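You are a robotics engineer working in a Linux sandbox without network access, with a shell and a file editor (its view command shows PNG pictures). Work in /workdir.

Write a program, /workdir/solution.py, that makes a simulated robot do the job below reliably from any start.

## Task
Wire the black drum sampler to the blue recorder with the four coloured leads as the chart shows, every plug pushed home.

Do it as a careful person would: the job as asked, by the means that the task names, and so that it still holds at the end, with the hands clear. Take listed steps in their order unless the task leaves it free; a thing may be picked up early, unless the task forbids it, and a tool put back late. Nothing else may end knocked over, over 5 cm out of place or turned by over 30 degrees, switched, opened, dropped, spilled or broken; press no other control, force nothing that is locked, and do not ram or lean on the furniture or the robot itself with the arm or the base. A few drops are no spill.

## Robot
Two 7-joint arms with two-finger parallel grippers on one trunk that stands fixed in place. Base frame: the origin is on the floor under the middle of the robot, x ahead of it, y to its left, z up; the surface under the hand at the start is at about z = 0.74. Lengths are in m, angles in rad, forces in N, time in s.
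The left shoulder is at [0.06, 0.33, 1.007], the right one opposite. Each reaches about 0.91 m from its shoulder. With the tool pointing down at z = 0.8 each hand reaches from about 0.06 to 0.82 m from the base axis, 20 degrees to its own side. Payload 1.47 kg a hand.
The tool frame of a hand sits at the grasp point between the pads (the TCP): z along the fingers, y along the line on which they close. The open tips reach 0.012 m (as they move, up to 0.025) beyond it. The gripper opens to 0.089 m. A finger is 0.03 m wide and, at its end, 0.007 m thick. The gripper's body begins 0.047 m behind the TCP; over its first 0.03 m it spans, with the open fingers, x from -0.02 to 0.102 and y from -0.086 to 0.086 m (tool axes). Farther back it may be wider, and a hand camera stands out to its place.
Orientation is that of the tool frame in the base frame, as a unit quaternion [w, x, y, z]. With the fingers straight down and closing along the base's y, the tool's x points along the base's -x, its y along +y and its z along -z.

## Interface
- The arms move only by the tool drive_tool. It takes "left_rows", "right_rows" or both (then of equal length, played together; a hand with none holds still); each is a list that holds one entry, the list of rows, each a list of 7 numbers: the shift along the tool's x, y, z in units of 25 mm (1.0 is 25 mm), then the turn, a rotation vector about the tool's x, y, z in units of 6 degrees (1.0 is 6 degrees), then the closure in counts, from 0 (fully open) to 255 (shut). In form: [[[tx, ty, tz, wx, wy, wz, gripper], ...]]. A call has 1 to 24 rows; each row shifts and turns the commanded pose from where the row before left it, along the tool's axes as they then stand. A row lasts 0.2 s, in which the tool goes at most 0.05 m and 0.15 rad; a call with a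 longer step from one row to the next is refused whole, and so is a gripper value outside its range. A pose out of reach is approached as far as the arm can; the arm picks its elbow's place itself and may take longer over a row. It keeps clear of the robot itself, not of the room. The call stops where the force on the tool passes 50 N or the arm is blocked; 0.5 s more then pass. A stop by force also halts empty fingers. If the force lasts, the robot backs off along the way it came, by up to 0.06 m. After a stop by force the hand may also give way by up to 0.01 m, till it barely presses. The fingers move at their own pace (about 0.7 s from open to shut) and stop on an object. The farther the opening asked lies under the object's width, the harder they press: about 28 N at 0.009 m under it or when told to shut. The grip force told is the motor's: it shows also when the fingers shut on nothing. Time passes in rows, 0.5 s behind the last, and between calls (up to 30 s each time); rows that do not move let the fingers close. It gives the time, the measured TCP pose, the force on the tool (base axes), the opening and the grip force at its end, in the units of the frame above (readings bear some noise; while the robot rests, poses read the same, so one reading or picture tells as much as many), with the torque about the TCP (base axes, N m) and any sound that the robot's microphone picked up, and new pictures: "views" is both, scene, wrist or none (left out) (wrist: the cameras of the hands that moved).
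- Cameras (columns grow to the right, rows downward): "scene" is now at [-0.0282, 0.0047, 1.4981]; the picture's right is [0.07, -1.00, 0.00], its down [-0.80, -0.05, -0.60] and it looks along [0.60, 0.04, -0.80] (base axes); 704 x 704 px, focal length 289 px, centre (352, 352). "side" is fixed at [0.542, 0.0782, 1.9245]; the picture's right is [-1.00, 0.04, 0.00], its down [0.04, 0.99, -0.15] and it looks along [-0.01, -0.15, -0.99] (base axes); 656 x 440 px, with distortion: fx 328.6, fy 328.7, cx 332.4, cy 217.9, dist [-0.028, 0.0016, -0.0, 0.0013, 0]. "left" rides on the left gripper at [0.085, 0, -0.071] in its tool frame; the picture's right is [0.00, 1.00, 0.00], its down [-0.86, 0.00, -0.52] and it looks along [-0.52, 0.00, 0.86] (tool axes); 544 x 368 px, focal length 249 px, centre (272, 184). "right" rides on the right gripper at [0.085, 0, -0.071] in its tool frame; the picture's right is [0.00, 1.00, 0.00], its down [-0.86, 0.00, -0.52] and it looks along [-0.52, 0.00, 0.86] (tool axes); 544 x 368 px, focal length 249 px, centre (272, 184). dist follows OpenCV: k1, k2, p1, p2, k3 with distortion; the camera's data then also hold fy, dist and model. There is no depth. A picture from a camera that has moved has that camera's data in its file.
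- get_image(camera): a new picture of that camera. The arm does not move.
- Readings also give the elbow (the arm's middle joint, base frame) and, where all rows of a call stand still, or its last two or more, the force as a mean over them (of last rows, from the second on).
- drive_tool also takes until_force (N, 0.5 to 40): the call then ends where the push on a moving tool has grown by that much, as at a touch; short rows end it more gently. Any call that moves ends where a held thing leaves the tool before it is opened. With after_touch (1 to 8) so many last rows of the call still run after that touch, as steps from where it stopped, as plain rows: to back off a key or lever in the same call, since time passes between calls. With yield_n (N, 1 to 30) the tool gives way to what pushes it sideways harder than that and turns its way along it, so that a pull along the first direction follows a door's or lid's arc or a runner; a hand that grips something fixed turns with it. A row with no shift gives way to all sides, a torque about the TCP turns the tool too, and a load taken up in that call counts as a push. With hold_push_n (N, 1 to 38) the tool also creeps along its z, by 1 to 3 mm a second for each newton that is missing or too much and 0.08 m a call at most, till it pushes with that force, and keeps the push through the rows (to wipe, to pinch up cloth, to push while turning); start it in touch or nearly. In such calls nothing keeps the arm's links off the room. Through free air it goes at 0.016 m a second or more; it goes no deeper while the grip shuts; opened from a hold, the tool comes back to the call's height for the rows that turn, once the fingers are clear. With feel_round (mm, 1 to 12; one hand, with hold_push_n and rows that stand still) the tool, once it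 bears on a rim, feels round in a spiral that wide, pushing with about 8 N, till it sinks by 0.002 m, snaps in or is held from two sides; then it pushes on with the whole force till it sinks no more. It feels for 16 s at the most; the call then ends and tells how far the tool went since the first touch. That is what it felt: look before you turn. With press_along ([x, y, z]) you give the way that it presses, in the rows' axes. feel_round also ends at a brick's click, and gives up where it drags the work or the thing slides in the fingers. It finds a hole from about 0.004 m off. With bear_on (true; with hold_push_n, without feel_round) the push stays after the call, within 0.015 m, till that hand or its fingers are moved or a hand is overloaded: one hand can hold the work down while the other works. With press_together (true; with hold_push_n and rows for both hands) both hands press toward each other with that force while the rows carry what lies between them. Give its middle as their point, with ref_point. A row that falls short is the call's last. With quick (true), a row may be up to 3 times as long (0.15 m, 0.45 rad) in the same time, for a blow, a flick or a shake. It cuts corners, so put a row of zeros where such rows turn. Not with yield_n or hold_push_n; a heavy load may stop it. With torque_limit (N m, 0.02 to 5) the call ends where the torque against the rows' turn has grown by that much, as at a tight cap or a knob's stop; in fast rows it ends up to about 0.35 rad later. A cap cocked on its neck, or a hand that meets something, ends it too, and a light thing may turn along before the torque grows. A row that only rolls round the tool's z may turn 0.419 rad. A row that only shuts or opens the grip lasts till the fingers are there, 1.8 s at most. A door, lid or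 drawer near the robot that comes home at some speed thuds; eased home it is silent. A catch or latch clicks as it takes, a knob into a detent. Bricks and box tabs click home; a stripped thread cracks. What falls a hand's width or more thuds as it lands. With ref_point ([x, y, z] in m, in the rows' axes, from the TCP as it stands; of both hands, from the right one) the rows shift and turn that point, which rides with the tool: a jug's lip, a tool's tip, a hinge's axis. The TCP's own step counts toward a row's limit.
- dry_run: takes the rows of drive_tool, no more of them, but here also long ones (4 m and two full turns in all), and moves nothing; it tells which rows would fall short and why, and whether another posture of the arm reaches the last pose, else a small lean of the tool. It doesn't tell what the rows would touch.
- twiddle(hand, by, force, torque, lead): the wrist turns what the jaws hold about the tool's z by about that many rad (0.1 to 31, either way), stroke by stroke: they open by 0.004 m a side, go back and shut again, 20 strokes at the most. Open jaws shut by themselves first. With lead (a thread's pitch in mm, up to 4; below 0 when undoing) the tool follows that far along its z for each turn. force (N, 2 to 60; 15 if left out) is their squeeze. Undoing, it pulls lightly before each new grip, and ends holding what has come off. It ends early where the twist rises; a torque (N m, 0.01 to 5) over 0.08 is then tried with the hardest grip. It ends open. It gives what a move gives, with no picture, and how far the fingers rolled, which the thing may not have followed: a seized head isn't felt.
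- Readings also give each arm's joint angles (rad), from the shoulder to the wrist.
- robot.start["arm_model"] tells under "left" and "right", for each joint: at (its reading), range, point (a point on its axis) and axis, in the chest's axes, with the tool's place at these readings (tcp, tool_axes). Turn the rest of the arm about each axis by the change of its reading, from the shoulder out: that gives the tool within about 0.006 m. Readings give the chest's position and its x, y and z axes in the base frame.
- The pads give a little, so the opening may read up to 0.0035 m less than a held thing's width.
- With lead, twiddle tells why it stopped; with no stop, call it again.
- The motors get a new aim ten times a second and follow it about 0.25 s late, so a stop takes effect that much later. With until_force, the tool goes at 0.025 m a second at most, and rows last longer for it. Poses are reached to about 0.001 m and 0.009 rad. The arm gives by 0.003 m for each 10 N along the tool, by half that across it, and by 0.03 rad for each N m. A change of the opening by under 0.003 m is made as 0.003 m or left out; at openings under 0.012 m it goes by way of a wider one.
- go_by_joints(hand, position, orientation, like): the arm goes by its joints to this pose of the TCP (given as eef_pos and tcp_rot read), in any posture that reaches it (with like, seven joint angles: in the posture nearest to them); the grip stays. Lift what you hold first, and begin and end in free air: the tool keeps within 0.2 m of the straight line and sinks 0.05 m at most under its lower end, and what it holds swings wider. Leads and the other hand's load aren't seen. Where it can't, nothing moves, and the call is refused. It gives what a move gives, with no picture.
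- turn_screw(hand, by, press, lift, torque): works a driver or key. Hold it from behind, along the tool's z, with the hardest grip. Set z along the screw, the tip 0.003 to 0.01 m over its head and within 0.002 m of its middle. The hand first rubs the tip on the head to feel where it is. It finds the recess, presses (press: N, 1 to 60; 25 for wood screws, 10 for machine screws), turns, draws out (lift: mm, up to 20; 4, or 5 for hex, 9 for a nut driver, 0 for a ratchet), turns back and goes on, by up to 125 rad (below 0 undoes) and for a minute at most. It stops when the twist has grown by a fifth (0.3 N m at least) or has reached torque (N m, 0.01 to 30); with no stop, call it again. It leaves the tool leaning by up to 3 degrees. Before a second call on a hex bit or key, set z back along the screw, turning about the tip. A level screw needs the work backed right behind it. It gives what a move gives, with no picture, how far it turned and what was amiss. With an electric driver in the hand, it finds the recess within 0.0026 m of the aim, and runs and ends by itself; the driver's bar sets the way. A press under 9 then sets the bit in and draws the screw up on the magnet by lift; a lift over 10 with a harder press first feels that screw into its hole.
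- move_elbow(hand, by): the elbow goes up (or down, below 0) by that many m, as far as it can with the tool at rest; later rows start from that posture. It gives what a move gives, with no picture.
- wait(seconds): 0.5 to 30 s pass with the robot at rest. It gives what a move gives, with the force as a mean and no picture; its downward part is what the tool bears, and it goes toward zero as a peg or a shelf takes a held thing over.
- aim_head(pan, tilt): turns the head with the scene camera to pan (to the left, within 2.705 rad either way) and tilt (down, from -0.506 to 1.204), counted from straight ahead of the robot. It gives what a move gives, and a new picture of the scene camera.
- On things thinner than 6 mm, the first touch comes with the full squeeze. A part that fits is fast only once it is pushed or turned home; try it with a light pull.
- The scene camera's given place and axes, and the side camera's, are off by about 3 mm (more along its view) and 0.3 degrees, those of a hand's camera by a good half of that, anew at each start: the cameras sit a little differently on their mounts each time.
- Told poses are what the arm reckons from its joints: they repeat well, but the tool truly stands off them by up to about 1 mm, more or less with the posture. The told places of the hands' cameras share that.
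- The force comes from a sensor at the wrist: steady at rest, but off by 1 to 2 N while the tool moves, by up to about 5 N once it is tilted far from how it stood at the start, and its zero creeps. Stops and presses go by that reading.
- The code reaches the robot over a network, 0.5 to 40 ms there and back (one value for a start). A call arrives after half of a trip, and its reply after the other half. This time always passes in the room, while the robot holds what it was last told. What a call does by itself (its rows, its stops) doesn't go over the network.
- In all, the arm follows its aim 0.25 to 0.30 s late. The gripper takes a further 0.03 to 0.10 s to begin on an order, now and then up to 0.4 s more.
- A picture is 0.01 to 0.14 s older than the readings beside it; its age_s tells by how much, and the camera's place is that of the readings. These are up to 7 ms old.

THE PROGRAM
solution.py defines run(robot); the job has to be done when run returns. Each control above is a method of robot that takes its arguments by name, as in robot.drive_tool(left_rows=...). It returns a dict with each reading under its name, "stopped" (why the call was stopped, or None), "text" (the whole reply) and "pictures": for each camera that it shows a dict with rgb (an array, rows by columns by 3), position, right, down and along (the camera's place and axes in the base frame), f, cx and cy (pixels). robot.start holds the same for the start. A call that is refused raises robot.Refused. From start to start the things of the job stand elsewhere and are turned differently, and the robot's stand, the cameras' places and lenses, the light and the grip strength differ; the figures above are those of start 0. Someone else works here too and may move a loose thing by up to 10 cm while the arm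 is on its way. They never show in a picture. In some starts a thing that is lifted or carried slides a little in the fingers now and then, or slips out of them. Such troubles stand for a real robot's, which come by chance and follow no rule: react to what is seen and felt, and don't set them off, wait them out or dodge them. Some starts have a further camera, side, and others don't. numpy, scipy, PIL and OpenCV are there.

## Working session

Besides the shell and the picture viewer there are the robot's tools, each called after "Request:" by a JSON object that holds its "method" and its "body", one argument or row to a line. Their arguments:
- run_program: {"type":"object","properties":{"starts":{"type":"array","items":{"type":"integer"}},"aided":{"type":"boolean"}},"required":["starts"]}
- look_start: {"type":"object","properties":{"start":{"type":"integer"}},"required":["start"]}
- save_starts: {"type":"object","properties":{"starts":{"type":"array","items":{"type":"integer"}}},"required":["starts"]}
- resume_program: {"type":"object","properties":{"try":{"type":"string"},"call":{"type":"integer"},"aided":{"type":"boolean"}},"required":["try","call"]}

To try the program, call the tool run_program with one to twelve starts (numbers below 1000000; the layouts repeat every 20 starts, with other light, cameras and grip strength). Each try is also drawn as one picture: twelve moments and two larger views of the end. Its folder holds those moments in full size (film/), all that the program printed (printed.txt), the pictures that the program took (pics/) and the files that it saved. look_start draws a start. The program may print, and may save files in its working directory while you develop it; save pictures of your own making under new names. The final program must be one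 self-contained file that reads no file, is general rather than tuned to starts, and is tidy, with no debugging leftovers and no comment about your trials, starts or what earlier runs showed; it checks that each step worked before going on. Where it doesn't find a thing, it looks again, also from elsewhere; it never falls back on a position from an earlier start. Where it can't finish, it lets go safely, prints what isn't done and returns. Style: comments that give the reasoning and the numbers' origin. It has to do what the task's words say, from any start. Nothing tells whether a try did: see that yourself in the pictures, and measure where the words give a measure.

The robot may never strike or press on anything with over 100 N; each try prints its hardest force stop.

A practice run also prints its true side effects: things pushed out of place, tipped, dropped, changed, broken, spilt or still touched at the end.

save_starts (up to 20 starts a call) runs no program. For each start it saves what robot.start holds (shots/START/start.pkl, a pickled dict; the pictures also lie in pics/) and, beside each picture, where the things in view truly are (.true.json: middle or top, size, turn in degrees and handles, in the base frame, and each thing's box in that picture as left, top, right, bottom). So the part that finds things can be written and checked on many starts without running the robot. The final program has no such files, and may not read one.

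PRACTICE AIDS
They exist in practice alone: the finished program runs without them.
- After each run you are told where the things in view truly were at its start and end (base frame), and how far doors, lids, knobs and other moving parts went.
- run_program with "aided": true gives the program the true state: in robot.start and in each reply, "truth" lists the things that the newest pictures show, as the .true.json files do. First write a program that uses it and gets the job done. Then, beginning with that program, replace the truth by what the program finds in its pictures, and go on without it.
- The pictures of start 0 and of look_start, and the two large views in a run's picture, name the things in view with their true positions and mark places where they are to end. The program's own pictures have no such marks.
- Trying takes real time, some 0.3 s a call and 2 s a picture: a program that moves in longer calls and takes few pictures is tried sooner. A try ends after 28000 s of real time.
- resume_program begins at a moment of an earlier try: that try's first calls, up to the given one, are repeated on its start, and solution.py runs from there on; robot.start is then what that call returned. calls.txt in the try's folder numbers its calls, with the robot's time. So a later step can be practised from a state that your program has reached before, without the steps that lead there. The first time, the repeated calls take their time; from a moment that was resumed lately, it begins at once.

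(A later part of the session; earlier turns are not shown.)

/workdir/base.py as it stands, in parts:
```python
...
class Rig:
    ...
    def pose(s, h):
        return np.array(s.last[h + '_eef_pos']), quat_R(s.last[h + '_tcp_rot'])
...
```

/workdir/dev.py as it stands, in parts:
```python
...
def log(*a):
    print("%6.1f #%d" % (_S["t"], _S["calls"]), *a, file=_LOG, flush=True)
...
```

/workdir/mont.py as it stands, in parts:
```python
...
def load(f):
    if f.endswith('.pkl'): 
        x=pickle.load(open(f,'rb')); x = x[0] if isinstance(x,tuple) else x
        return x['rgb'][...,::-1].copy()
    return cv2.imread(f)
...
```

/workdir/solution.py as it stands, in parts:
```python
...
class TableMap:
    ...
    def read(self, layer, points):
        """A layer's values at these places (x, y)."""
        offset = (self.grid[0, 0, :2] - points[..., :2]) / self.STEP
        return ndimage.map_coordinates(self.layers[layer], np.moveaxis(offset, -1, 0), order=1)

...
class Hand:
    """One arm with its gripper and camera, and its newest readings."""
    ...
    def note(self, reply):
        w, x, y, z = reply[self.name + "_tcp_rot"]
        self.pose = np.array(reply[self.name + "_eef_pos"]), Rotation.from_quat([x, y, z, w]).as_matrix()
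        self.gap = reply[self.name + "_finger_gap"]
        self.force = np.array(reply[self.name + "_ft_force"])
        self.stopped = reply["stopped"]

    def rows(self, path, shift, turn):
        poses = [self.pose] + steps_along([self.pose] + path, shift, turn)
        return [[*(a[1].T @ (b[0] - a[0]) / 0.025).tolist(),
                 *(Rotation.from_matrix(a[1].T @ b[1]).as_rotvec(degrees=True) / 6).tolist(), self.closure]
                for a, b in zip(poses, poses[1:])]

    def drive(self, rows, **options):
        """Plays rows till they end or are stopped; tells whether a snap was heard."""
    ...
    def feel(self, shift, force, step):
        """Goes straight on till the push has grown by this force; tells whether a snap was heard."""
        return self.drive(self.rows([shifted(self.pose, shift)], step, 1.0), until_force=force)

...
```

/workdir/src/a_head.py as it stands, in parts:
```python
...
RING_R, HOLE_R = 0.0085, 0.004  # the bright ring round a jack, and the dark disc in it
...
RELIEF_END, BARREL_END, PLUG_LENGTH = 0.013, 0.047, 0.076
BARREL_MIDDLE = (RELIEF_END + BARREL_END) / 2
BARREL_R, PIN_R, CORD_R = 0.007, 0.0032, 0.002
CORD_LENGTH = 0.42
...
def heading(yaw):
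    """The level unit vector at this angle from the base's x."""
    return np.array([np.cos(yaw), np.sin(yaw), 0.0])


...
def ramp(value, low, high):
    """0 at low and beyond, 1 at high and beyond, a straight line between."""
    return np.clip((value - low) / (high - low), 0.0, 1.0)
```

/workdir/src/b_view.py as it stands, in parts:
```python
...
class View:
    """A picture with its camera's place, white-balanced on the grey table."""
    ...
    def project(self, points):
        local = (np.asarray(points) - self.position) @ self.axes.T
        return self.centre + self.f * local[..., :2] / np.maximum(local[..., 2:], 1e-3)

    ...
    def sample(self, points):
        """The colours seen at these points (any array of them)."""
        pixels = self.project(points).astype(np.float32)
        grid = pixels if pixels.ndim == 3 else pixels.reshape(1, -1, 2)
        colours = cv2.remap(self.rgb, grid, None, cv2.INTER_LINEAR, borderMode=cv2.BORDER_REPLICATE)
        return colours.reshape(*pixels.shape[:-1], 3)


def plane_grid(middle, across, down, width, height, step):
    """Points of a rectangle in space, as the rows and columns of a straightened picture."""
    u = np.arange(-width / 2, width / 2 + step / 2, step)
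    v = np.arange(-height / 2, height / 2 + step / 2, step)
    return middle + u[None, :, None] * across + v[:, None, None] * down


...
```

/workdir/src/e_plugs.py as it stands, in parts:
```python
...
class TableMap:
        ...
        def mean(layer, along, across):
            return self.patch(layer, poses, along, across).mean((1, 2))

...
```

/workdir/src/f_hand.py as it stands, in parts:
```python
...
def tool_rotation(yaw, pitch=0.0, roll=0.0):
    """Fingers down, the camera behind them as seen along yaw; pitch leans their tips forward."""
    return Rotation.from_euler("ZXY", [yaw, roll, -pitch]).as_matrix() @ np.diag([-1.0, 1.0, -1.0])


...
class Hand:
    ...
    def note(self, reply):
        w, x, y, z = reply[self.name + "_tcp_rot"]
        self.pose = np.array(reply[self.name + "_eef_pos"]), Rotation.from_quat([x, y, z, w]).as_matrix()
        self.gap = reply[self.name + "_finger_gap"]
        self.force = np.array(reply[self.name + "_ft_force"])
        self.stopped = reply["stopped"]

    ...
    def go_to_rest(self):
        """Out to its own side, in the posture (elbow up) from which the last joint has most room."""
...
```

```bash
cd /workdir && sed -n 84,92p runs/008_start9/calls.txt; cat > exp.sh <<'E'
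#!/bin/bash
# exp.sh file: solution = src + dev hooks + experiment's run()
cd /workdir; cat src/*.py dev.py $1 > solution.py; python3 -c "import ast;ast.parse(open('/workdir/solution.py').read())"
E
chmod +x exp.sh; cat > tmp/e1.py <<'E'
def run(robot):
    r0 = robot.wait(seconds=0.5)
    class R: pass
    robot.start.update(r0)
    h = Hand(robot, "right"); h.closure = 255; p0 = h.pose; f0 = h.force
    print(r0["right_joint angles"], f0)
    def show(tag, r=None):
        if r: h.note(r)
        print(tag, ((h.pose[0] - p0[0]) * 1000).round(1), (Rotation.from_matrix(h.pose[1] @ p0[1].T).as_rotvec() * 1000).round(0), (h.force - f0).round(1), [l[:170] for l in (r["text"].split("\n") if r else []) if l.split(":")[0].split("_")[0] not in ("right", "left", "time", "chest position", "chest axes", "head pan, tilt") and not l.startswith("right j")])
    h.feel(0.008 * X, 6, 0.002)
    for i in range(25):
        f = h.force - f0
        shift = 0.003 * X + np.array([0, f[1], f[2]]) / 3000
        s = h.drive(h.rows([(h.pose[0] + shift, p0[1])], 0.002, 1))
        show("A%d" % s)
        if s or f[0] < -40: break
E
./exp.sh tmp/e1.py
```

```text
84 118.2 s drive_tool
85 118.2 s get_image
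86 123.0 s drive_tool
87 123.8 s drive_tool
88 124.6 s drive_tool
89 124.6 s get_image
90 127.6 s drive_tool
91 128.6 s drive_tool
92 129.6 s drive_tool
```

Request:
{"method": "resume_program", "body": {
  "try": "008_start9",
  "call": 88,
  "aided": true
}}

```text
start 9: the program ran to its end; ended at 140 s after 15 calls; force stops 0; side effects: yellow lead b is still touched; picture: runs/009_start9/film.png
truly, at the start (base frame, m): red lead middle [0.58, 0.457, 0.743]; red plug middle [0.722, 0.496, 0.747], turned -85.0 degrees; red plug middle [0.727, 0.44, 0.747], turned -85.0 degrees; yellow lead middle [0.379, -0.12, 0.742]; yellow plug middle [0.52, -0.081, 0.747], turned -85.0 degrees; yellow plug middle [0.525, -0.136, 0.747], turned -85.0 degrees; green lead middle [0.449, 0.375, 0.743]; green plug middle [0.591, 0.338, 0.747], turned -115.0 degrees; green plug middle [0.568, 0.288, 0.747], turned -115.0 degrees; white lead middle [0.453, -0.396, 0.743]; white plug middle [0.586, -0.333, 0.747], turned -75.0 degrees; white plug middle [0.6, -0.387, 0.747], turned -75.0 degrees; wiring chart middle [0.823, 0.193, 0.873], turned -91.0 degrees
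truly, at the end (base frame, m): red lead middle [0.58, 0.457, 0.743]; red plug middle [0.722, 0.496, 0.747], turned -85.0 degrees; red plug middle [0.727, 0.44, 0.747], turned -85.0 degrees; yellow lead middle [0.444, 0.093, 0.762]; yellow plug middle [0.583, 0.175, 0.785], turned -90.0 degrees; yellow plug middle [0.582, 0.005, 0.785], turned -90.0 degrees; green lead middle [0.449, 0.375, 0.743]; green plug middle [0.591, 0.338, 0.747], turned -115.0 degrees; green plug middle [0.568, 0.288, 0.747], turned -115.0 degrees; white lead middle [0.453, -0.396, 0.743]; white plug middle [0.586, -0.333, 0.747], turned -75.0 degrees; white plug middle [0.6, -0.387, 0.747], turned -75.0 degrees; wiring chart middle [0.823, 0.193, 0.873], turned -91.0 degrees
[0.096, 0.656, 0.611, 1.749, -0.466, 0.885, -2.239] [ 0.   0.  -0.7]
A0 [10.8  0.5  0.3] [ 2. -2. -0.] [-0.1  0.4  0.2] []
A0 [14.3  0.7  0.4] [-8.  6.  0.] [-0.2  0.4  1. ] []
A0 [16.   0.6  0.1] [ 4. -2. -0.] [ 0.3  0.1 -0.3] []
A0 [18.2  0.9  0.4] [2. 4. 0.] [-4.5 -1.1  1.1] []
A0 [18.8  0.6  0.4] [-2.  4.  0.] [-7.2 -1.8  0.5] []
A0 [22.7  0.5  0.6] [-0.  4.  2.] [-6.  -0.5  0.1] []
A0 [24.6  0.5  0.4] [-0.  4.  2.] [-7.6 -0.9  0.9] []
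A0 [25.1  0.8  0.2] [-2. -0.  0.] [-11.2  -0.8   0.8] []
A0 [25.9  0.9  0.4] [-4.  2.  0.] [-15.1  -2.4   2.6] []
A0 [26.8  0.8  0.4] [-2.  4.  0.] [-19.2  -4.    4.2] []
A0 [27.2  0.5  0.6] [4. 8. 4.] [-21.2  -1.6   1.4] []
A0 [32.6  0.6  0.4] [ 2. -2.  6.] [-16.5   0.4  -0.8] []
A1 [36.   0.9  0.3] [-2. -4. -0.] [-16.9   0.1   0.2] []
```

```bash
cd /workdir; python3 - <<'E'
s=open('/workdir/tmp/e1.py').read()
a=s.index('    h.feel(0.008')
open('/workdir/tmp/e2.py','w').write(s[:a]+'''    h.feel(0.008 * X, 6, 0.002)
    along = (h.pose[1].T @ X).tolist()
    for push in (8, 14, 20, 26):
        r = robot.drive_tool(right_rows=[[[0,0,0,0,0,0,255]] * 8], hold_push_n=push, press_along=along, views="none")
        show("B%d %.1f" % (push, r["time_s"]), r)
''')
open('/workdir/tmp/e3.py','w').write(s[:a]+'''    h.feel(0.008 * X, 6, 0.002)
    along = (h.pose[1].T @ X).tolist()
    r = robot.drive_tool(right_rows=[[[0,0,0,0,0,0,255]] * 8], hold_push_n=30, press_along=along, feel_round=4, views="none")
    show("D %.1f" % r["time_s"], r); print(r["text"][:900])
''')
E
./exp.sh tmp/e2.py
```

```text
(no output)
```

Request:
{"method": "resume_program", "body": {
  "try": "008_start9",
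  "call": 88,
  "aided": true
}}

```text
start 9: the program ran to its end; ended at 136 s after 6 calls; force stops 0; side effects: yellow lead b is still touched; picture: runs/010_start9/film.png
truly, at the start (base frame, m): red lead middle [0.58, 0.457, 0.743]; red plug middle [0.722, 0.496, 0.747], turned -85.0 degrees; red plug middle [0.727, 0.44, 0.747], turned -85.0 degrees; yellow lead middle [0.379, -0.12, 0.742]; yellow plug middle [0.52, -0.081, 0.747], turned -85.0 degrees; yellow plug middle [0.525, -0.136, 0.747], turned -85.0 degrees; green lead middle [0.449, 0.375, 0.743]; green plug middle [0.591, 0.338, 0.747], turned -115.0 degrees; green plug middle [0.568, 0.288, 0.747], turned -115.0 degrees; white lead middle [0.453, -0.396, 0.743]; white plug middle [0.586, -0.333, 0.747], turned -75.0 degrees; white plug middle [0.6, -0.387, 0.747], turned -75.0 degrees; wiring chart middle [0.823, 0.193, 0.873], turned -91.0 degrees
truly, at the end (base frame, m): red lead middle [0.58, 0.457, 0.743]; red plug middle [0.722, 0.496, 0.747], turned -85.0 degrees; red plug middle [0.727, 0.44, 0.747], turned -85.0 degrees; yellow lead middle [0.44, 0.096, 0.762]; yellow plug middle [0.583, 0.175, 0.785], turned -90.0 degrees; yellow plug middle [0.573, 0.005, 0.785], turned -90.0 degrees; green lead middle [0.449, 0.375, 0.743]; green plug middle [0.591, 0.338, 0.747], turned -115.0 degrees; green plug middle [0.568, 0.288, 0.747], turned -115.0 degrees; white lead middle [0.453, -0.396, 0.743]; white plug middle [0.586, -0.333, 0.747], turned -75.0 degrees; white plug middle [0.6, -0.387, 0.747], turned -75.0 degrees; wiring chart middle [0.823, 0.193, 0.873], turned -91.0 degrees
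[0.096, 0.656, 0.611, 1.749, -0.466, 0.885, -2.239] [ 0.   0.  -0.7]
B8 129.3 [21.4  0.8  0.5] [-2.  4.  0.] [-5.9 -0.7  2.1] []
B14 131.5 [26.1  1.1  0.6] [-8. 10.  0.] [-13.7  -3.6   5.3] []
B20 133.7 [27.4  1.4  0.3] [-10.  16.   0.] [-19.8  -5.7   7. ] []
B26 135.9 [28.2  1.4 -0.4] [-12.  28.   0.] [-26.7  -8.5   9.5] []
```

```bash
cd /workdir; ./exp.sh tmp/e3.py
```

```text
(no output)
```

Request:
{"method": "resume_program", "body": {
  "try": "008_start9",
  "call": 88,
  "aided": true
}}

```text
start 9: the program ran to its end; ended at 133 s after 3 calls; force stops 0; side effects: yellow lead b is still touched; picture: runs/011_start9/film.png
truly, at the start (base frame, m): red lead middle [0.58, 0.457, 0.743]; red plug middle [0.722, 0.496, 0.747], turned -85.0 degrees; red plug middle [0.727, 0.44, 0.747], turned -85.0 degrees; yellow lead middle [0.379, -0.12, 0.742]; yellow plug middle [0.52, -0.081, 0.747], turned -85.0 degrees; yellow plug middle [0.525, -0.136, 0.747], turned -85.0 degrees; green lead middle [0.449, 0.375, 0.743]; green plug middle [0.591, 0.338, 0.747], turned -115.0 degrees; green plug middle [0.568, 0.288, 0.747], turned -115.0 degrees; white lead middle [0.453, -0.396, 0.743]; white plug middle [0.586, -0.333, 0.747], turned -75.0 degrees; white plug middle [0.6, -0.387, 0.747], turned -75.0 degrees; wiring chart middle [0.823, 0.193, 0.873], turned -91.0 degrees
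truly, at the end (base frame, m): red lead middle [0.58, 0.457, 0.743]; red plug middle [0.722, 0.496, 0.747], turned -85.0 degrees; red plug middle [0.727, 0.44, 0.747], turned -85.0 degrees; yellow lead middle [0.444, 0.093, 0.762]; yellow plug middle [0.583, 0.175, 0.785], turned -90.0 degrees; yellow plug middle [0.583, 0.005, 0.785], turned -90.0 degrees; green lead middle [0.449, 0.375, 0.743]; green plug middle [0.591, 0.338, 0.747], turned -115.0 degrees; green plug middle [0.568, 0.288, 0.747], turned -115.0 degrees; white lead middle [0.453, -0.396, 0.743]; white plug middle [0.586, -0.333, 0.747], turned -75.0 degrees; white plug middle [0.6, -0.387, 0.747], turned -75.0 degrees; wiring chart middle [0.823, 0.193, 0.873], turned -91.0 degrees
[0.096, 0.656, 0.611, 1.749, -0.466, 0.885, -2.239] [ 0.   0.  -0.7]
D 132.7 [39.2  1.7  0.4] [-28.  84.  -8.] [-0.9  0.   0.2] ['the right tool went since the first touch: [0.0203, 0.0008, 0.0001]', 'heard: snap', 'stopped in row 8 (right hand): it sank and bears again, or is held from two sides; the commanded pose is now the measured one']
time_s: 132.7
left_eef_pos: [0.3397, 0.5999, 1.0802]
left_tcp_rot: [0.0, -0.605, 0.796, 0.001]
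left_ft_force: [0.1, 0.3, 0.3]
left_mean force: [0.16, 0.24, -0.02]
left_wrist_torque: [-0.05, 0.02, 0.01]
left_finger_gap: 0.0887
left_gripper_force: 0.0
left_joint angles: [-0.674, -0.305, -0.079, 2.026, -0.026, 1.419, -2.585]
left_elbow: [0.028, 0.31, 1.3022]
right_eef_pos: [0.5717, 0.0056, 0.8041]
right_tcp_rot: [-0.042, 0.0, 0.999, -0.013]
right_ft_force: [-0.9, 0.0, -0.5]
right_mean force: [-12.74, -1.07, 1.4]
right_wrist_torque: [-0.01, 0.05, -0.01]
right_finger_gap: 0.0137
right_gripper_force: 28.0
right_joint angles: [0.15, 0.815, 0.585, 1.45, -0.44, 1.1, -2.32]
right_elbow: [0.2959, -0.2651, 1.1759]
right joints allow a turn about the tool's z of: [5.934, -0.873]
the right tool went since the first touch: [0.0203, 0.0008, 0.0001]
chest position: [0.0002, 0.0001, 1.0071]
chest axes: [[
```

```bash
cd /workdir && sed -i 's/        self.stopped = reply\["stopped"\]/        self.torque = np.array(reply[self.name + "_wrist_torque"])\n        self.stopped = reply["stopped"]/' src/f_hand.py && python3 - <<'E'
s=open('/workdir/tmp/e1.py').read()
a=s.index('    h.feel(0.008')
open('/workdir/tmp/e2.py','w').write(s[:a]+'''    t0 = h.torque
    h.feel(0.008 * X, 6, 0.002)
    for i in range(25):
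        f = h.force - f0
        arm = np.array([0.037, 0, -0.0187])
        t = h.torque - t0 - np.cross(arm, f)
        turn = Rotation.from_rotvec(np.array([0, t[1], t[2]]) * 0.03).as_matrix()
        shift = 0.003 * X + np.array([0, f[1], f[2]]) / 3000 + arm - turn @ arm
        s = h.drive(h.rows([(h.pose[0] + shift, turn @ h.pose[1])], 0.002, 1))
        show("A%d %s" % (s, (h.torque - t0 - np.cross(arm, h.force - f0)).round(2)))
        if s or f[0] < -40: break
''')
E
./exp.sh tmp/e2.py
```

```text
(no output)
```

Request:
{"method": "resume_program", "body": {
  "try": "008_start9",
  "call": 88,
  "aided": true
}}

```text
start 9: the program ran to its end; ended at 141 s after 16 calls; force stops 0; side effects: yellow lead b is still touched; picture: runs/012_start9/film.png
truly, at the start (base frame, m): red lead middle [0.58, 0.457, 0.743]; red plug middle [0.722, 0.496, 0.747], turned -85.0 degrees; red plug middle [0.727, 0.44, 0.747], turned -85.0 degrees; yellow lead middle [0.379, -0.12, 0.742]; yellow plug middle [0.52, -0.081, 0.747], turned -85.0 degrees; yellow plug middle [0.525, -0.136, 0.747], turned -85.0 degrees; green lead middle [0.449, 0.375, 0.743]; green plug middle [0.591, 0.338, 0.747], turned -115.0 degrees; green plug middle [0.568, 0.288, 0.747], turned -115.0 degrees; white lead middle [0.453, -0.396, 0.743]; white plug middle [0.586, -0.333, 0.747], turned -75.0 degrees; white plug middle [0.6, -0.387, 0.747], turned -75.0 degrees; wiring chart middle [0.823, 0.193, 0.873], turned -91.0 degrees
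truly, at the end (base frame, m): red lead middle [0.58, 0.457, 0.743]; red plug middle [0.722, 0.496, 0.747], turned -85.0 degrees; red plug middle [0.727, 0.44, 0.747], turned -85.0 degrees; yellow lead middle [0.444, 0.092, 0.762]; yellow plug middle [0.583, 0.175, 0.785], turned -90.0 degrees; yellow plug middle [0.582, 0.005, 0.785], turned -89.0 degrees; green lead middle [0.449, 0.375, 0.743]; green plug middle [0.591, 0.338, 0.747], turned -115.0 degrees; green plug middle [0.568, 0.288, 0.747], turned -115.0 degrees; white lead middle [0.453, -0.396, 0.743]; white plug middle [0.586, -0.333, 0.747], turned -75.0 degrees; white plug middle [0.6, -0.387, 0.747], turned -75.0 degrees; wiring chart middle [0.823, 0.193, 0.873], turned -91.0 degrees
[0.096, 0.656, 0.611, 1.749, -0.466, 0.885, -2.239] [ 0.   0.  -0.7]
A0 [-0.01 -0.02  0.01] [10.8  0.5  0.3] [ 2. -2. -0.] [-0.1  0.4  0.2] []
A0 [ 0.   -0.01  0.01] [14.   0.6  0.1] [ 2. -2. -0.] [-0.2  0.3  0.5] []
A0 [-0.03  0.01 -0.  ] [16.5  0.8  0.1] [ 0. -2. -0.] [-0.2  0.4  0.3] []
A0 [ 0.   -0.03 -0.  ] [18.2  0.9  0.6] [-2.  4.  0.] [-4.  -0.8  1.3] []
A0 [-0.02 -0.05 -0.02] [18.8  0.7  0.7] [-4.  8. -2.] [-7.2 -1.6  1.3] []
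A0 [ 0.02 -0.05  0.01] [22.7  0.8  0.8] [-2.  8.  2.] [-6.  -0.5  0.6] []
A0 [ 0.01  0.03 -0.  ] [24.4  0.8  0.8] [-2.  8.  2.] [-6.7 -0.8  1.3] []
A0 [-0.02 -0.   -0.02] [25.6  0.9  0.9] [-4. 12.  2.] [-11.8  -2.3   3.4] []
A0 [-0.03 -0.06 -0.03] [26.   0.8  1.1] [-6. 16.  2.] [-14.9  -2.1   2.7] []
A0 [-0.01 -0.07 -0.02] [26.7  0.9  1.1] [-8. 18.  2.] [-19.6  -3.7   3.2] []
A0 [-0.   -0.17 -0.04] [26.8  0.9  1.1] [-8. 22.  4.] [-23.   -3.6   2.8] []
A0 [-0.03  0.   -0.07] [27.6  0.5  1.1] [-6. 22.  6.] [-23.4  -1.    0.8] []
A0 [ 0.01 -0.16 -0.1 ] [32.1  0.7  0.9] [-8. 16.  6.] [-21.    0.4  -1.1] []
A1 [-0.06 -0.11 -0.1 ] [36.4  0.6  0.6] [-8. 16.  8.] [-19.1   1.1  -0.5] []
```

```bash
cd /workdir && python3 - <<'E'
import pickle, glob, cv2, numpy as np
ims=[]
for s in (18,9,5):
    for f in sorted(glob.glob(f'runs/008_start{s}/rec*ready.pkl')):
        d=pickle.load(open(f,'rb')); im=d['pic']['rgb'][::-1,::-1,::-1][20:230,212:332]
        im=cv2.resize(im,None,fx=1.7,fy=1.7,interpolation=cv2.INTER_CUBIC); cv2.putText(im,'%d %s p%.2f'%(s,f[-12:-10],d['pitch']),(2,345),0,.5,(0,255,255),1); ims.append(im)
print(len(ims)); ims+= [ims[0]*0]*9
cv2.imwrite('tmp/m.png',np.vstack([np.hstack(ims[i:i+9]) for i in (0,9,18)]))
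E
```

```text
26
```

View /workdir/tmp/m.png

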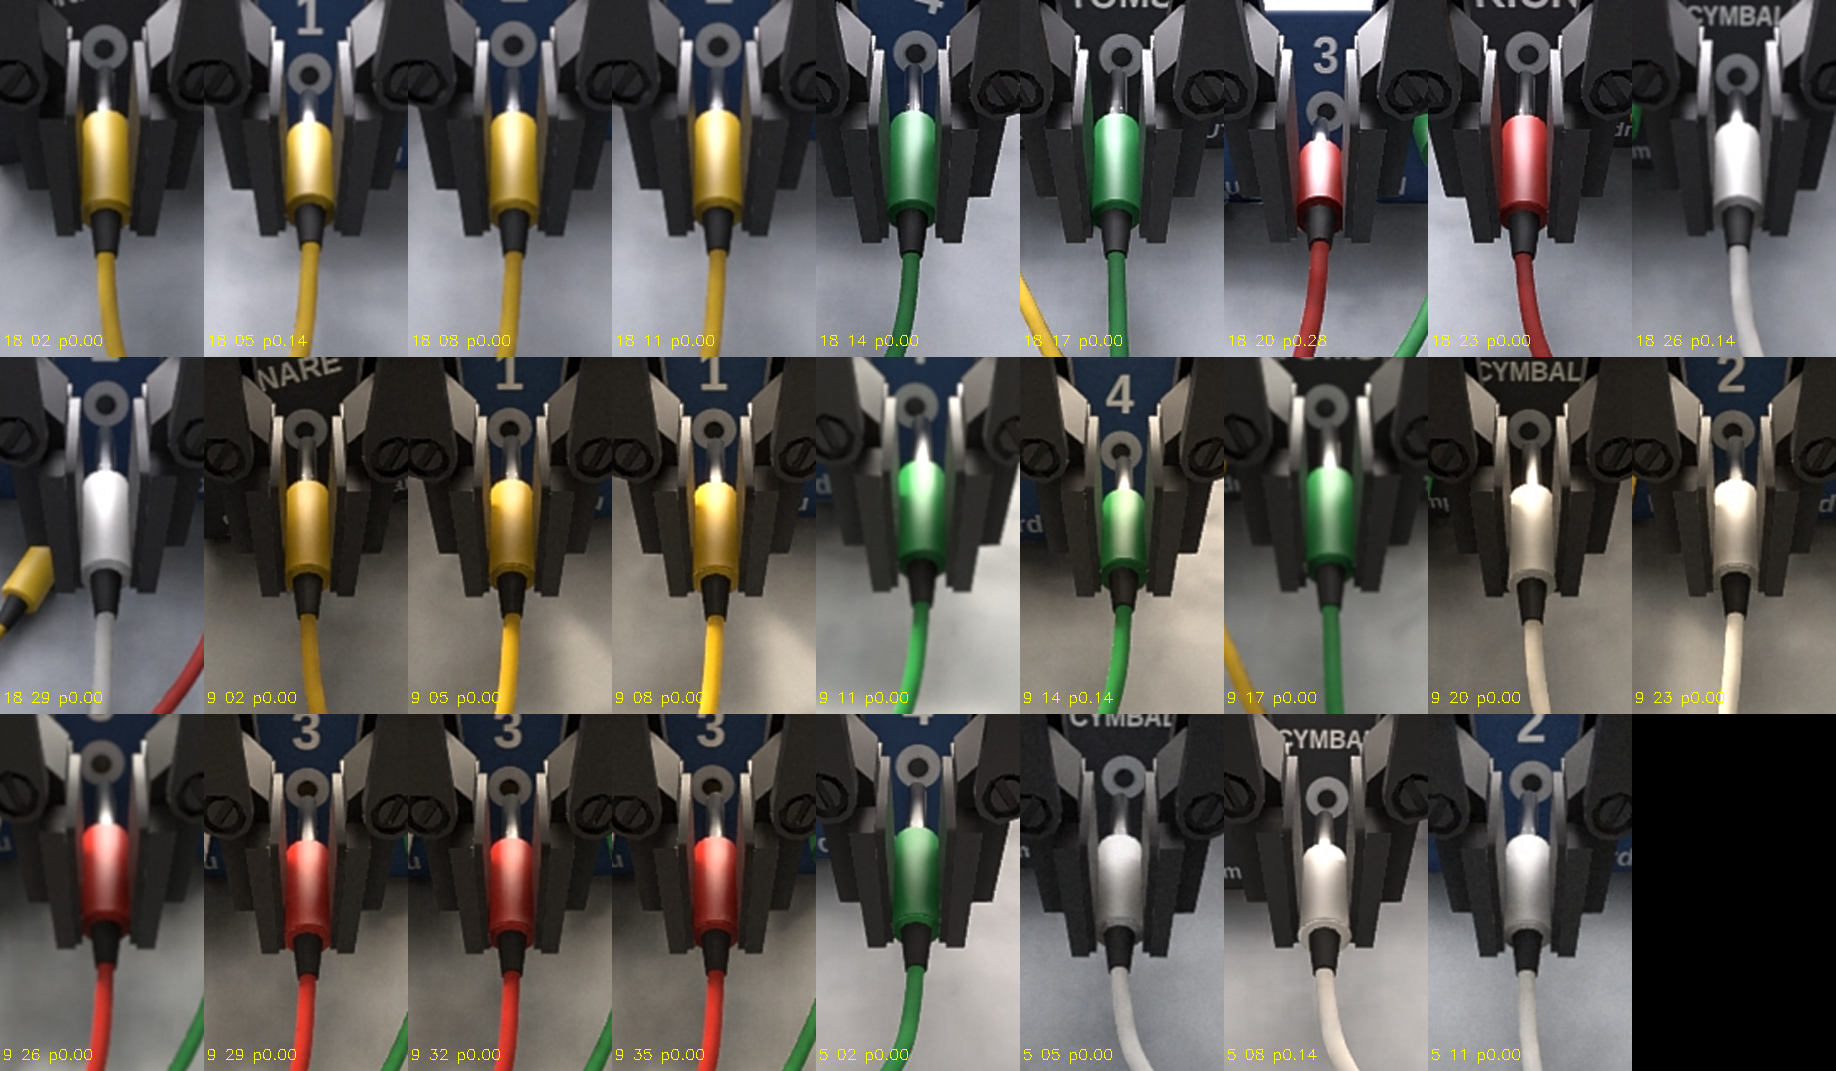

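```bash
cd /workdir && cat > tmp/e4.py <<'E'
def run(robot):
    np.set_printoptions(precision=2)
    L, R = Hand(robot, "left"), Hand(robot, "right"); R.go_to_rest()
    for like in ([-2.0, 0.6, 1.7, 2.0, -0.5, 1.45, -2.5], [-1.9, 1.1, 1.8, 2.0, -1.0, 1.4, -2.0]):
        for n, (g, yaw) in enumerate((((0.56, 0.25), -0.24), ((0.40, 0.2), 1.1), ((0.68, 0.45), -0.2), ((0.42, 0.32), 0.0))):
            x, y, z, w = Rotation.from_matrix(tool_rotation(0.7)).as_quat().tolist()
            r = robot.go_by_joints(hand="left", position=[0.42, 0.58, 1.05], orientation=[w, x, y, z], like=like); L.note(r)
            log("rest", np.array(r["left_joint angles"]), r["left_elbow"])
            for p, Rr in (((*g, 0.9), tool_rotation(yaw)), ((*g, 0.85), tool_rotation(yaw)), ((min(g[0], 0.49), g[1], 0.85), tool_rotation(yaw)), ((0.49, -0.165, 0.85), tool_rotation(0, 0, -0.25)), ((0.53, -0.165, 0.85), tool_rotation(0, 0, -0.25)), ((0.45, 0.2, 0.98), tool_rotation(0, -0.15))):
                rows = L.rows([(np.array(p), Rr)], 0.04, 0.12)
                r = robot.drive_tool(left_rows=[rows], views="none"); L.note(r)
                log("   ", p, np.array(r["left_joint angles"]), np.array(r["left_elbow"]), "SHORT" if "out of reach" in r["text"] else "")
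E
./exp.sh tmp/e4.py
```

```text
(no output)
```

Request:
{"method": "run_program", "body": {
  "starts": [12],
  "aided": true
}}

```text
start 12: the program ran to its end; ended at 126 s after 57 calls; force stops 0; side effects: none; picture: runs/013_start12/film.png
truly, at the start (base frame, m): red lead middle [0.623, 0.512, 0.742]; red plug middle [0.767, 0.479, 0.747], turned -114.0 degrees; red plug middle [0.744, 0.427, 0.747], turned -114.0 degrees; yellow lead middle [0.695, -0.168, 0.743]; yellow plug middle [0.845, -0.173, 0.747], turned -115.0 degrees; yellow plug middle [0.822, -0.223, 0.747], turned -115.0 degrees; green lead middle [0.553, 0.396, 0.743]; green plug middle [0.693, 0.353, 0.747], turned -118.0 degrees; green plug middle [0.667, 0.303, 0.747], turned -118.0 degrees; white lead middle [0.631, -0.317, 0.743]; white plug middle [0.777, -0.296, 0.747], turned -93.0 degrees; white plug middle [0.774, -0.352, 0.747], turned -93.0 degrees; gold pickup middle [0.566, -0.7, 0.755], turned -90.0 degrees; black pickup middle [0.566, -0.61, 0.755], turned -90.0 degrees; pickup ring middle [0.676, -0.7, 0.744], turned -90.0 degrees; pickup ring middle [0.676, -0.61, 0.744], turned -90.0 degrees
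truly, at the end (base frame, m): red lead middle [0.623, 0.512, 0.742]; red plug middle [0.767, 0.479, 0.747], turned -114.0 degrees; red plug middle [0.744, 0.427, 0.747], turned -114.0 degrees; yellow lead middle [0.695, -0.168, 0.743]; yellow plug middle [0.845, -0.173, 0.747], turned -115.0 degrees; yellow plug middle [0.822, -0.223, 0.747], turned -115.0 degrees; green lead middle [0.553, 0.396, 0.743]; green plug middle [0.693, 0.353, 0.747], turned -118.0 degrees; green plug middle [0.667, 0.303, 0.747], turned -118.0 degrees; white lead middle [0.631, -0.317, 0.743]; white plug middle [0.777, -0.296, 0.747], turned -93.0 degrees; white plug middle [0.774, -0.352, 0.747], turned -93.0 degrees; black pickup middle [0.566, -0.61, 0.755], turned -90.0 degrees; gold pickup middle [0.566, -0.7, 0.755], turned -90.0 degrees
```

```bash
cd /workdir; cut -c10- runs/013_start12/log.txt
```

```text
 rest [-2.18  0.67  1.96  1.92 -0.62  1.52 -2.53] [0.0051, 0.494, 1.249]
     (0.56, 0.25, 0.9) [-1.02  0.67  1.39  1.96 -0.72  1.16 -2.72] [0.2  0.46 1.23] 
     (0.56, 0.25, 0.85) [-0.96  0.71  1.28  2.01 -0.81  1.06 -2.67] [0.22 0.47 1.22] 
     (0.49, 0.25, 0.85) [-1.23  0.6   1.49  2.27 -0.76  0.97 -2.64] [0.17 0.47 1.25] 
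     (0.49, -0.165, 0.85) [ 0.07  0.93  1.02  1.54 -0.74  0.93 -1.93] [0.31 0.27 1.16] 
     (0.53, -0.165, 0.85) [ 0.12  1.    0.99  1.37 -0.73  0.99 -2.01] [0.32 0.26 1.14] 
     (0.45, 0.2, 0.98) [-1.29  0.59  1.84  2.05 -0.48  1.42 -2.4 ] [0.15 0.46 1.26] 
 rest [-2.16  0.68  1.95  1.91 -0.62  1.54 -2.53] [0.0058, 0.498, 1.247]
     (0.4, 0.2, 0.9) [-2.01  0.36  2.39  2.51 -0.31  0.92 -1.44] [0.06 0.41 1.29] 
     (0.4, 0.2, 0.85) [-1.94  0.24  2.29  2.58 -0.28  0.74 -1.46] [0.08 0.38 1.3 ] 
     (0.4, 0.2, 0.85) [-1.93  0.24  2.28  2.58 -0.26  0.74 -1.48] [0.09 0.38 1.3 ] 
     (0.49, -0.165, 0.85) [-1.99 -0.68  2.71  1.55  0.59  0.86 -2.68] [0.17 0.14 1.21] 
     (0.53, -0.165, 0.85) [-2.09 -0.77  2.73  1.37  0.58  0.94 -2.69] [0.2  0.13 1.18] 
     (0.45, 0.2, 0.98) [-2.12  0.14  2.46  2.1  -0.04  1.28 -2.78] [0.09 0.35 1.3 ] 
 rest [-2.17  0.68  1.95  1.91 -0.62  1.53 -2.53] [0.0052, 0.497, 1.247]
     (0.68, 0.45, 0.9) [-0.91  1.03  1.27  1.32 -0.97  1.45 -3.06] [0.26 0.5  1.14] 
     (0.68, 0.45, 0.85) [-0.92  1.08  1.21  1.38 -1.01  1.36 -3.04] [0.26 0.51 1.13] 
     (0.49, 0.45, 0.85) [-1.66  0.88  1.55  2.22 -0.99  1.16 -2.92] [0.09 0.56 1.19] 
     (0.49, -0.165, 0.85) [ 0.03  1.01  1.12  1.52 -0.87  0.99 -1.87] [0.32 0.28 1.15] 
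     (0.53, -0.165, 0.85) [ 0.07  1.07  1.1   1.36 -0.85  1.04 -1.97] [0.32 0.26 1.13] 
     (0.45, 0.2, 0.98) [-1.22  0.74  1.84  2.04 -0.6   1.5  -2.29] [0.17 0.49 1.23] 
 rest [-2.18  0.68  1.96  1.92 -0.62  1.53 -2.54] [0.004, 0.4968, 1.2469]
     (0.42, 0.32, 0.9) [-1.87  0.69  2.    2.48 -0.7   1.11 -2.55] [0.06 0.51 1.25] 
     (0.42, 0.32, 0.85) [-1.8   0.62  1.84  2.55 -0.76  0.94 -2.54] [0.07 0.5  1.25] 
     (0.42, 0.32, 0.85) [-1.8   0.62  1.84  2.55 -0.77  0.94 -2.54] [0.07 0.5  1.25] 
     (0.49, -0.165, 0.85) [ 0.12  0.89  0.94  1.53 -0.67  0.9  -1.96] [0.3  0.26 1.17] 
     (0.53, -0.165, 0.85) [ 0.15  0.96  0.93  1.38 -0.66  0.96 -2.04] [0.31 0.25 1.15] 
     (0.45, 0.2, 0.98) [-1.36  0.47  1.85  2.07 -0.38  1.36 -2.49] [0.13 0.44 1.27] 
 rest [-1.98  0.98  2.02  1.88 -0.87  1.74 -2.34] [0.0109, 0.561, 1.1888]
     (0.56, 0.25, 0.9) [-1.04  1.02  1.6   1.92 -1.03  1.41 -2.54] [0.23 0.52 1.16] 
     (0.56, 0.25, 0.85) [-1.03  1.05  1.5   1.98 -1.11  1.32 -2.52] [0.24 0.52 1.15] 
     (0.49, 0.25, 0.85) [-1.23  1.03  1.62  2.24 -1.11  1.28 -2.43] [0.19 0.55 1.16] 
     (0.49, -0.165, 0.85) [-0.03  1.16  1.3   1.5  -1.07  1.11 -1.8 ] [0.34 0.29 1.11] 
     (0.53, -0.165, 0.85) [ 0.03  1.21  1.29  1.33 -1.07  1.17 -1.9 ] [0.34 0.27 1.1 ] 
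     (0.45, 0.2, 0.98) [-1.13  0.98  1.89  2.03 -0.78  1.63 -2.15] [0.2  0.52 1.18] 
 rest [-1.98  0.99  2.02  1.88 -0.87  1.74 -2.34] [0.0109, 0.5612, 1.188]
     (0.4, 0.2, 0.9) [-1.61  0.6   2.05  2.48 -0.61  1.05 -1.19] [0.1  0.48 1.26] 
     (0.4, 0.2, 0.85) [-1.51  0.51  1.88  2.55 -0.65  0.87 -1.19] [0.12 0.46 1.27] 
     (0.4, 0.2, 0.85) [-1.51  0.5   1.87  2.55 -0.65  0.87 -1.18] [0.12 0.45 1.27] 
     (0.49, -0.165, 0.85) [ 0.04  0.97  1.09  1.53 -0.83  0.96 -1.89] [0.31 0.27 1.15] 
     (0.53, -0.165, 0.85) [ 0.09  1.04  1.06  1.36 -0.8   1.03 -1.99] [0.32 0.26 1.13] 
     (0.45, 0.2, 0.98) [-1.26  0.67  1.85  2.06 -0.56  1.44 -2.33] [0.16 0.48 1.24] 
 rest [-1.98  0.98  2.01  1.87 -0.86  1.75 -2.35] [0.0121, 0.561, 1.188]
     (0.68, 0.45, 0.9) [-0.95  1.18  1.47  1.32 -1.17  1.58 -3.  ] [0.26 0.52 1.11] 
     (0.68, 0.45, 0.85) [-0.96  1.23  1.41  1.36 -1.2   1.49 -2.98] [0.26 0.53 1.1 ] 
     (0.49, 0.45, 0.85) [-1.64  1.17  1.66  2.19 -1.2   1.4  -2.81] [0.09 0.6  1.13] 
     (0.49, -0.165, 0.85) [-0.04  1.2   1.36  1.5  -1.13  1.15 -1.78] [0.34 0.29 1.1 ] 
     (0.53, -0.165, 0.85) [ 0.02  1.23  1.32  1.34 -1.11  1.18 -1.87] [0.34 0.28 1.09] 
     (0.45, 0.2, 0.98) [-1.09  1.02  1.9   2.   -0.81  1.68 -2.12] [0.21 0.52 1.17] 
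 rest [-1.98  0.98  2.01  1.88 -0.87  1.74 -2.34] [0.0129, 0.5611, 1.1879]
     (0.42, 0.32, 0.9) [-1.68  1.07  1.93  2.45 -0.98  1.4  -2.33] [0.08 0.58 1.16] 
     (0.42, 0.32, 0.85) [-1.65  1.07  1.78  2.5  -1.1   1.29 -2.3 ] [0.09 0.59 1.16] 
     (0.42, 0.32, 0.85) [-1.64  1.07  1.78  2.5  -1.1   1.29 -2.29] [0.09 0.58 1.16] 
     (0.49, -0.165, 0.85) [-0.03  1.14  1.29  1.5  -1.06  1.1  -1.8 ] [0.33 0.29 1.12] 
     (0.53, -0.165, 0.85) [ 0.03  1.18  1.26  1.34 -1.03  1.14 -1.9 ] [0.34 0.27 1.1 ] 
     (0.45, 0.2, 0.98) [-1.15  0.95  1.89  2.04 -0.76  1.6  -2.16] [0.2  0.52 1.19] 
```

```bash
cd /workdir && cat > src/e_view_in_hand.py <<'E'
# ---------------------------------------------------------------------------------------------
# A plug in the fingers, and the jack before it

def steepest(profile, places, low, high):
    """Where, between low and high, a profile rises most steeply, and by how much over 3 mm."""
    rise = ndimage.gaussian_filter1d(profile, 3, order=1) * 0.003 / (places[1] - places[0])
    best = np.argmax(np.where((places > low) & (places < high), rise, -np.inf))
    return places[best], rise[best]


def plug_in_view(view, tail, forward, aside, colour):
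    """Compares a held plug with where it is believed to be (its tail's place, and two of its axes).

    Returns how far it has slid forward, how much longer its barrel looks (it tilts up, or is
    nearer) and how far aside it shows; or None if no such plug is there.
    """
    step = 0.00025
    along, across = np.arange(-0.02, 0.075, step), np.arange(-0.008, 0.008 + step / 2, step)
    rgb = view.sample(tail + along[None, :, None] * forward + across[:, None, None] * aside)
    # The red channel tells all barrels but the green from the black relief and from both panels.
    light = np.log(rgb[..., 1 if colour == "green" else 0] + 25)
    eye = view.position - tail
    height = eye @ np.cross(forward, aside)

    def on_axis(up):
        """The true places of what shows along the strip, if it stands this far over the axis."""
        return along - up * (along - eye @ forward) / height

    middle = light[np.abs(across) < 0.0015].mean(0)
    flanks = light[(np.abs(across) > 0.0035) & (np.abs(across) < 0.0052)].mean(0)
    rear, rear_rise = steepest(middle, on_axis(RELIEF_R), RELIEF_END - 0.012, RELIEF_END + 0.012)
    front, front_fall = steepest(-flanks, on_axis(0.0054), rear + 0.024, rear + 0.044)
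    if min(rear_rise, front_fall) < 0.25:
        return None
    # The relief is darkest along its middle line, against the barrel's rear face.
    band = light[:, np.abs(on_axis(0.0) - rear) < 0.0012].mean(1)
    dark = ramp(band, np.percentile(band, 75), band.min()) * (np.abs(across) < 0.0062)
    return rear - RELIEF_END, front - rear - (BARREL_END - RELIEF_END), across @ dark / dark.sum()


def ring_in_view(view, jack, yaw):
    """The pixel of the ring that shows over the pin, within 6 mm of this jack; or None."""
    step = 0.00025
    aside = view.axes[0] - (view.axes[0] @ heading(yaw)) * heading(yaw)
    aside /= np.linalg.norm(aside)
    grid = plane_grid(jack, aside, np.cross(aside, heading(yaw)), 0.034, 0.034, step)
    rows, columns = np.mgrid[-40:41, -40:41] * step
    radius = np.hypot(rows, columns)
    ring = ramp(radius, HOLE_R - 0.001, HOLE_R + 0.001) * ramp(radius, RING_R + 0.001, RING_R - 0.001)
    # The pin hides the ring's foot, and the fingers come close to its sides.
    shown = (radius < 0.01) & (np.abs(columns) < 0.0085) & ((rows < 0.001) | (np.abs(columns) > 0.005))
    score = cv2.matchTemplate(view.sample(grid)[..., 0], ring.astype(np.float32), cv2.TM_CCOEFF_NORMED,
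                              mask=shown.astype(np.float32))
    row, column = np.unravel_index(np.argmax(score), score.shape)
    return (view.project(grid[row + 40, column + 40]), score.max()) if score.max() > 0.0 else None


E
sed -i 's/^BARREL_R, PIN_R, CORD_R = 0.007, 0.0032, 0.002/BARREL_R, RELIEF_R, CORD_R = 0.007, 0.0042, 0.002/' src/a_head.py
cat > t_hand.py <<'E'
import pickle, glob, sys
exec(''.join(open(f).read() for f in sorted(glob.glob('src/[a-e]_*.py'))))
np.set_printoptions(precision=1, suppress=True)
FY={18:(0.642,0.0),9:(0.592,0.05),5:(0.542,0.0)}
for s in (18,9,5):
    for f in sorted(glob.glob(f'runs/008_start{s}/rec*.pkl')):
        d=pickle.load(open(f,'rb'))
        if d['what'] not in ('gripped','ready'): continue
        v=View(d['pic']); p,R=d['pose']; aside=R[:,1]; fw=R@[-np.cos(d['pitch']),0,np.sin(d['pitch'])]
        tail=p+R@d['point']-0.024*fw
        r=plug_in_view(v,tail,fw,aside,d['colour'])
        t=d['true']; e=np.array(t['centre'])-(tail+0.038*fw)
        out='%d %s %-6s %-7s p%.2f %s true slide %.1f dz %.1f tilt %d'%(s,f.split('rec')[1][:2],d['colour'],d['what'],d['pitch'],None if r is None else np.array(r)*1000,e@fw*1000,e[2]*1000,t['tilt'])
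        if d['what']=='ready' and r:
            fx,y0=FY[s]; ys=y0+np.array([.165,.125,.085,.045,-.045,-.085,-.125,-.165]); jy=ys[np.argmin(abs(ys-tail[1]))]
            tip=tail+0.076*fw
            px,sc=ring_in_view(v,tip+0.01*fw,0.0); 
            ray=((px-v.centre)/v.f)@v.axes[:2]+v.axes[2]; n=np.cross(fw,aside); q=v.position+ray*((tail-v.position)@n)/(ray@n)
            out+=' | ring %.2f gap %.1f (true %.1f) aside %.1f (true %.1f)'%(sc,((q-tip)@fw-r[0])*1000,(fx-t['centre'][0]-0.038)*1000,((q-tip)@aside-r[2])*1000,(jy-t['centre'][1])*1000)
        print(out)
E
python3 t_hand.py
```

```text
18 01 yellow gripped p0.00 None true slide 0.2 dz -1.0 tilt 90
18 02 yellow ready   p0.00 [-2.3  2.3 -0.6] true slide 0.9 dz -1.2 tilt 90 | ring 0.95 gap 14.9 (true 13.0) aside 0.8 (true 0.0)
18 04 yellow gripped p0.14 [-2.8  2.1 -0.8] true slide 1.6 dz -1.0 tilt 90
18 05 yellow ready   p0.14 [ 1.2 -1.5 -0.7] true slide 0.9 dz -1.3 tilt 90 | ring 0.97 gap 11.4 (true 13.0) aside 0.4 (true -1.0)
18 07 yellow gripped p0.00 [-2.8  1.6 -0.5] true slide 0.3 dz -1.1 tilt 90
18 08 yellow ready   p0.00 [-1.8  1.8 -0.3] true slide 0.4 dz -1.1 tilt 90 | ring 0.95 gap 17.4 (true 14.0) aside 0.5 (true -1.0)
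18 10 yellow gripped p0.00 [-2.6  2.1 -0.6] true slide 0.7 dz -0.9 tilt 90
18 11 yellow ready   p0.00 [-1.6  2.1 -0.6] true slide 0.6 dz -0.6 tilt 90 | ring 0.96 gap 16.4 (true 14.0) aside 0.0 (true -1.0)
18 13 green  gripped p0.00 [ 3.  -1.2  1.5] true slide 2.6 dz -0.2 tilt 90
18 14 green  ready   p0.00 [2.  0.2 2. ] true slide 2.9 dz 0.3 tilt 92 | ring 0.90 gap 10.0 (true 12.0) aside -1.4 (true -1.0)
18 16 green  gripped p0.00 [-1.3  1.2  1.5] true slide 2.2 dz -0.4 tilt 90
18 17 green  ready   p0.00 [ 2. -1.  1.] true slide 2.4 dz -0.3 tilt 90 | ring 0.76 gap 8.0 (true 11.0) aside -0.5 (true -2.0)
18 19 red    gripped p0.28 [ 2.  -2.9 -2. ] true slide 2.0 dz -0.6 tilt 90
18 20 red    ready   p0.28 [ 2.5 -2.4 -0.5] true slide 1.5 dz -0.8 tilt 90 | ring 0.86 gap 5.6 (true 13.0) aside -0.5 (true -2.0)
18 22 red    gripped p0.00 [-2.   1.6  1.8] true slide 0.9 dz -0.3 tilt 90
18 23 red    ready   p0.00 [ 1.3 -1.   0.2] true slide 0.9 dz -0.1 tilt 90 | ring 0.88 gap 10.4 (true 13.0) aside 0.3 (true -1.0)
18 25 white  gripped p0.14 [-2.6  2.3 -0.1] true slide -1.5 dz -0.3 tilt 90
18 26 white  ready   p0.14 [ 1.5 -0.5  0.5] true slide -0.4 dz 0.1 tilt 90 | ring 0.94 gap 12.7 (true 15.0) aside -0.5 (true 0.0)
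18 28 white  gripped p0.00 [-4.3  2.1 -1.3] true slide -1.3 dz -0.7 tilt 90
18 29 white  ready   p0.00 [-3.5  2.1 -0.7] true slide -1.0 dz -1.0 tilt 90 | ring 0.94 gap 16.9 (true 15.0) aside 0.1 (true 0.0)
9 01 yellow gripped p0.00 [-3.7 -1.7 -0.1] true slide -0.8 dz -0.2 tilt 90
9 02 yellow ready   p0.00 [-3.5 -1.2  0.2] true slide -0.7 dz 0.0 tilt 90 | ring 0.90 gap 3.1 (true 8.0) aside 0.3 (true 1.0)
9 04 yellow gripped p0.00 [-3.7 -0.7 -0.9] true slide -0.2 dz -0.3 tilt 90
9 05 yellow ready   p0.00 [-3. -1.  0.] true slide 0.3 dz -0.7 tilt 90 | ring 0.94 gap 3.7 (true 7.0) aside 0.5 (true 0.0)
9 07 yellow gripped p0.00 [-3.7 -1.4 -0. ] true slide -0.7 dz -0.1 tilt 90
9 08 yellow ready   p0.00 [-3.2 -1.2 -0.1] true slide -0.8 dz 0.4 tilt 90 | ring 0.95 gap 4.3 (true 8.0) aside 0.6 (true 1.0)
9 10 green  gripped p0.00 None true slide 2.1 dz 0.2 tilt 90
9 11 green  ready   p0.00 [ 2.9  0.1 -1. ] true slide 1.9 dz 0.0 tilt 92 | ring 0.70 gap 10.9 (true 11.0) aside 1.0 (true 2.0)
9 13 green  gripped p0.14 [-7.  -0.2 -1.9] true slide -3.7 dz -0.0 tilt 90
9 14 green  ready   p0.14 [-2.9 -5.  -0. ] true slide -2.8 dz 0.5 tilt 90 | ring 0.96 gap 0.4 (true 9.0) aside 1.0 (true 1.0)
9 16 green  gripped p0.00 None true slide 0.3 dz -0.3 tilt 90
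9 17 green  ready   p0.00 [ 2.2 -1.  -1.3] true slide 0.2 dz 0.2 tilt 90 | ring 0.83 gap 11.2 (true 13.0) aside 0.5 (true 1.0)
9 19 white  gripped p0.00 None true slide -2.1 dz 0.2 tilt 90
9 20 white  ready   p0.00 [-3.7 -1.2 -0.1] true slide -2.1 dz 0.2 tilt 90 | ring 0.88 gap 4.8 (true 9.0) aside 0.8 (true 1.0)
9 22 white  gripped p0.00 None true slide -0.7 dz 0.3 tilt 90
9 23 white  ready   p0.00 [-3.5 -1.2  0.1] true slide -0.2 dz 0.1 tilt 91 | ring 0.89 gap 2.7 (true 7.0) aside 0.6 (true 1.0)
9 25 red    gripped p0.00 None true slide 0.1 dz -0.5 tilt 90
9 26 red    ready   p0.00 [-1.6  2.8 -1.6] true slide 0.3 dz -0.5 tilt 90 | ring 0.80 gap 15.0 (true 13.0) aside 0.8 (true 1.0)
9 28 red    gripped p0.00 [-4.4 -0.7 -1. ] true slide -1.4 dz -0.4 tilt 90
9 29 red    ready   p0.00 [-3.4 -0.9  0. ] true slide -1.0 dz -0.3 tilt 90 | ring 0.94 gap 3.5 (true 8.0) aside 0.5 (true 0.0)
9 31 red    gripped p0.00 [-4.  -0.7 -0.9] true slide -0.4 dz -0.4 tilt 90
9 32 red    ready   p0.00 [-3.5 -1.  -0. ] true slide -0.1 dz 0.0 tilt 90 | ring 0.92 gap 3.1 (true 7.0) aside 0.7 (true 0.0)
9 34 red    gripped p0.00 [-3.  -0.7 -1.9] true slide 0.3 dz -0.5 tilt 90
9 35 red    ready   p0.00 [-2.5 -1.  -0.1] true slide 0.5 dz 0.1 tilt 90 | ring 0.85 gap 3.7 (true 7.0) aside 0.9 (true 1.0)
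5 01 green  gripped p0.00 None true slide -1.4 dz -0.3 tilt 90
5 02 green  ready   p0.00 [-2.1  1.4  0.4] true slide -2.1 dz 0.2 tilt 90 | ring 0.95 gap 13.4 (true 12.0) aside -0.9 (true 0.0)
5 04 white  gripped p0.00 None true slide 0.1 dz -0.3 tilt 88
5 05 white  ready   p0.00 [-2.8  0.2 -0.1] true slide 0.1 dz -0.5 tilt 88 | ring 0.93 gap 8.0 (true 10.0) aside 0.4 (true -2.0)
5 07 white  gripped p0.14 [-3.9  1.2  0.5] true slide -5.0 dz -0.1 tilt 90
5 08 white  ready   p0.14 [-3.4  1.7 -0. ] true slide -3.8 dz 0.6 tilt 90 | ring 0.96 gap 13.9 (true 15.0) aside -0.7 (true -1.0)
5 10 white  gripped p0.00 None true slide 0.9 dz -0.4 tilt 90
5 11 white  ready   p0.00 [-3.   1.2  0.9] true slide 0.7 dz -0.2 tilt 91 | ring 0.92 gap 5.9 (true 9.0) aside -0.4 (true -2.0)
```

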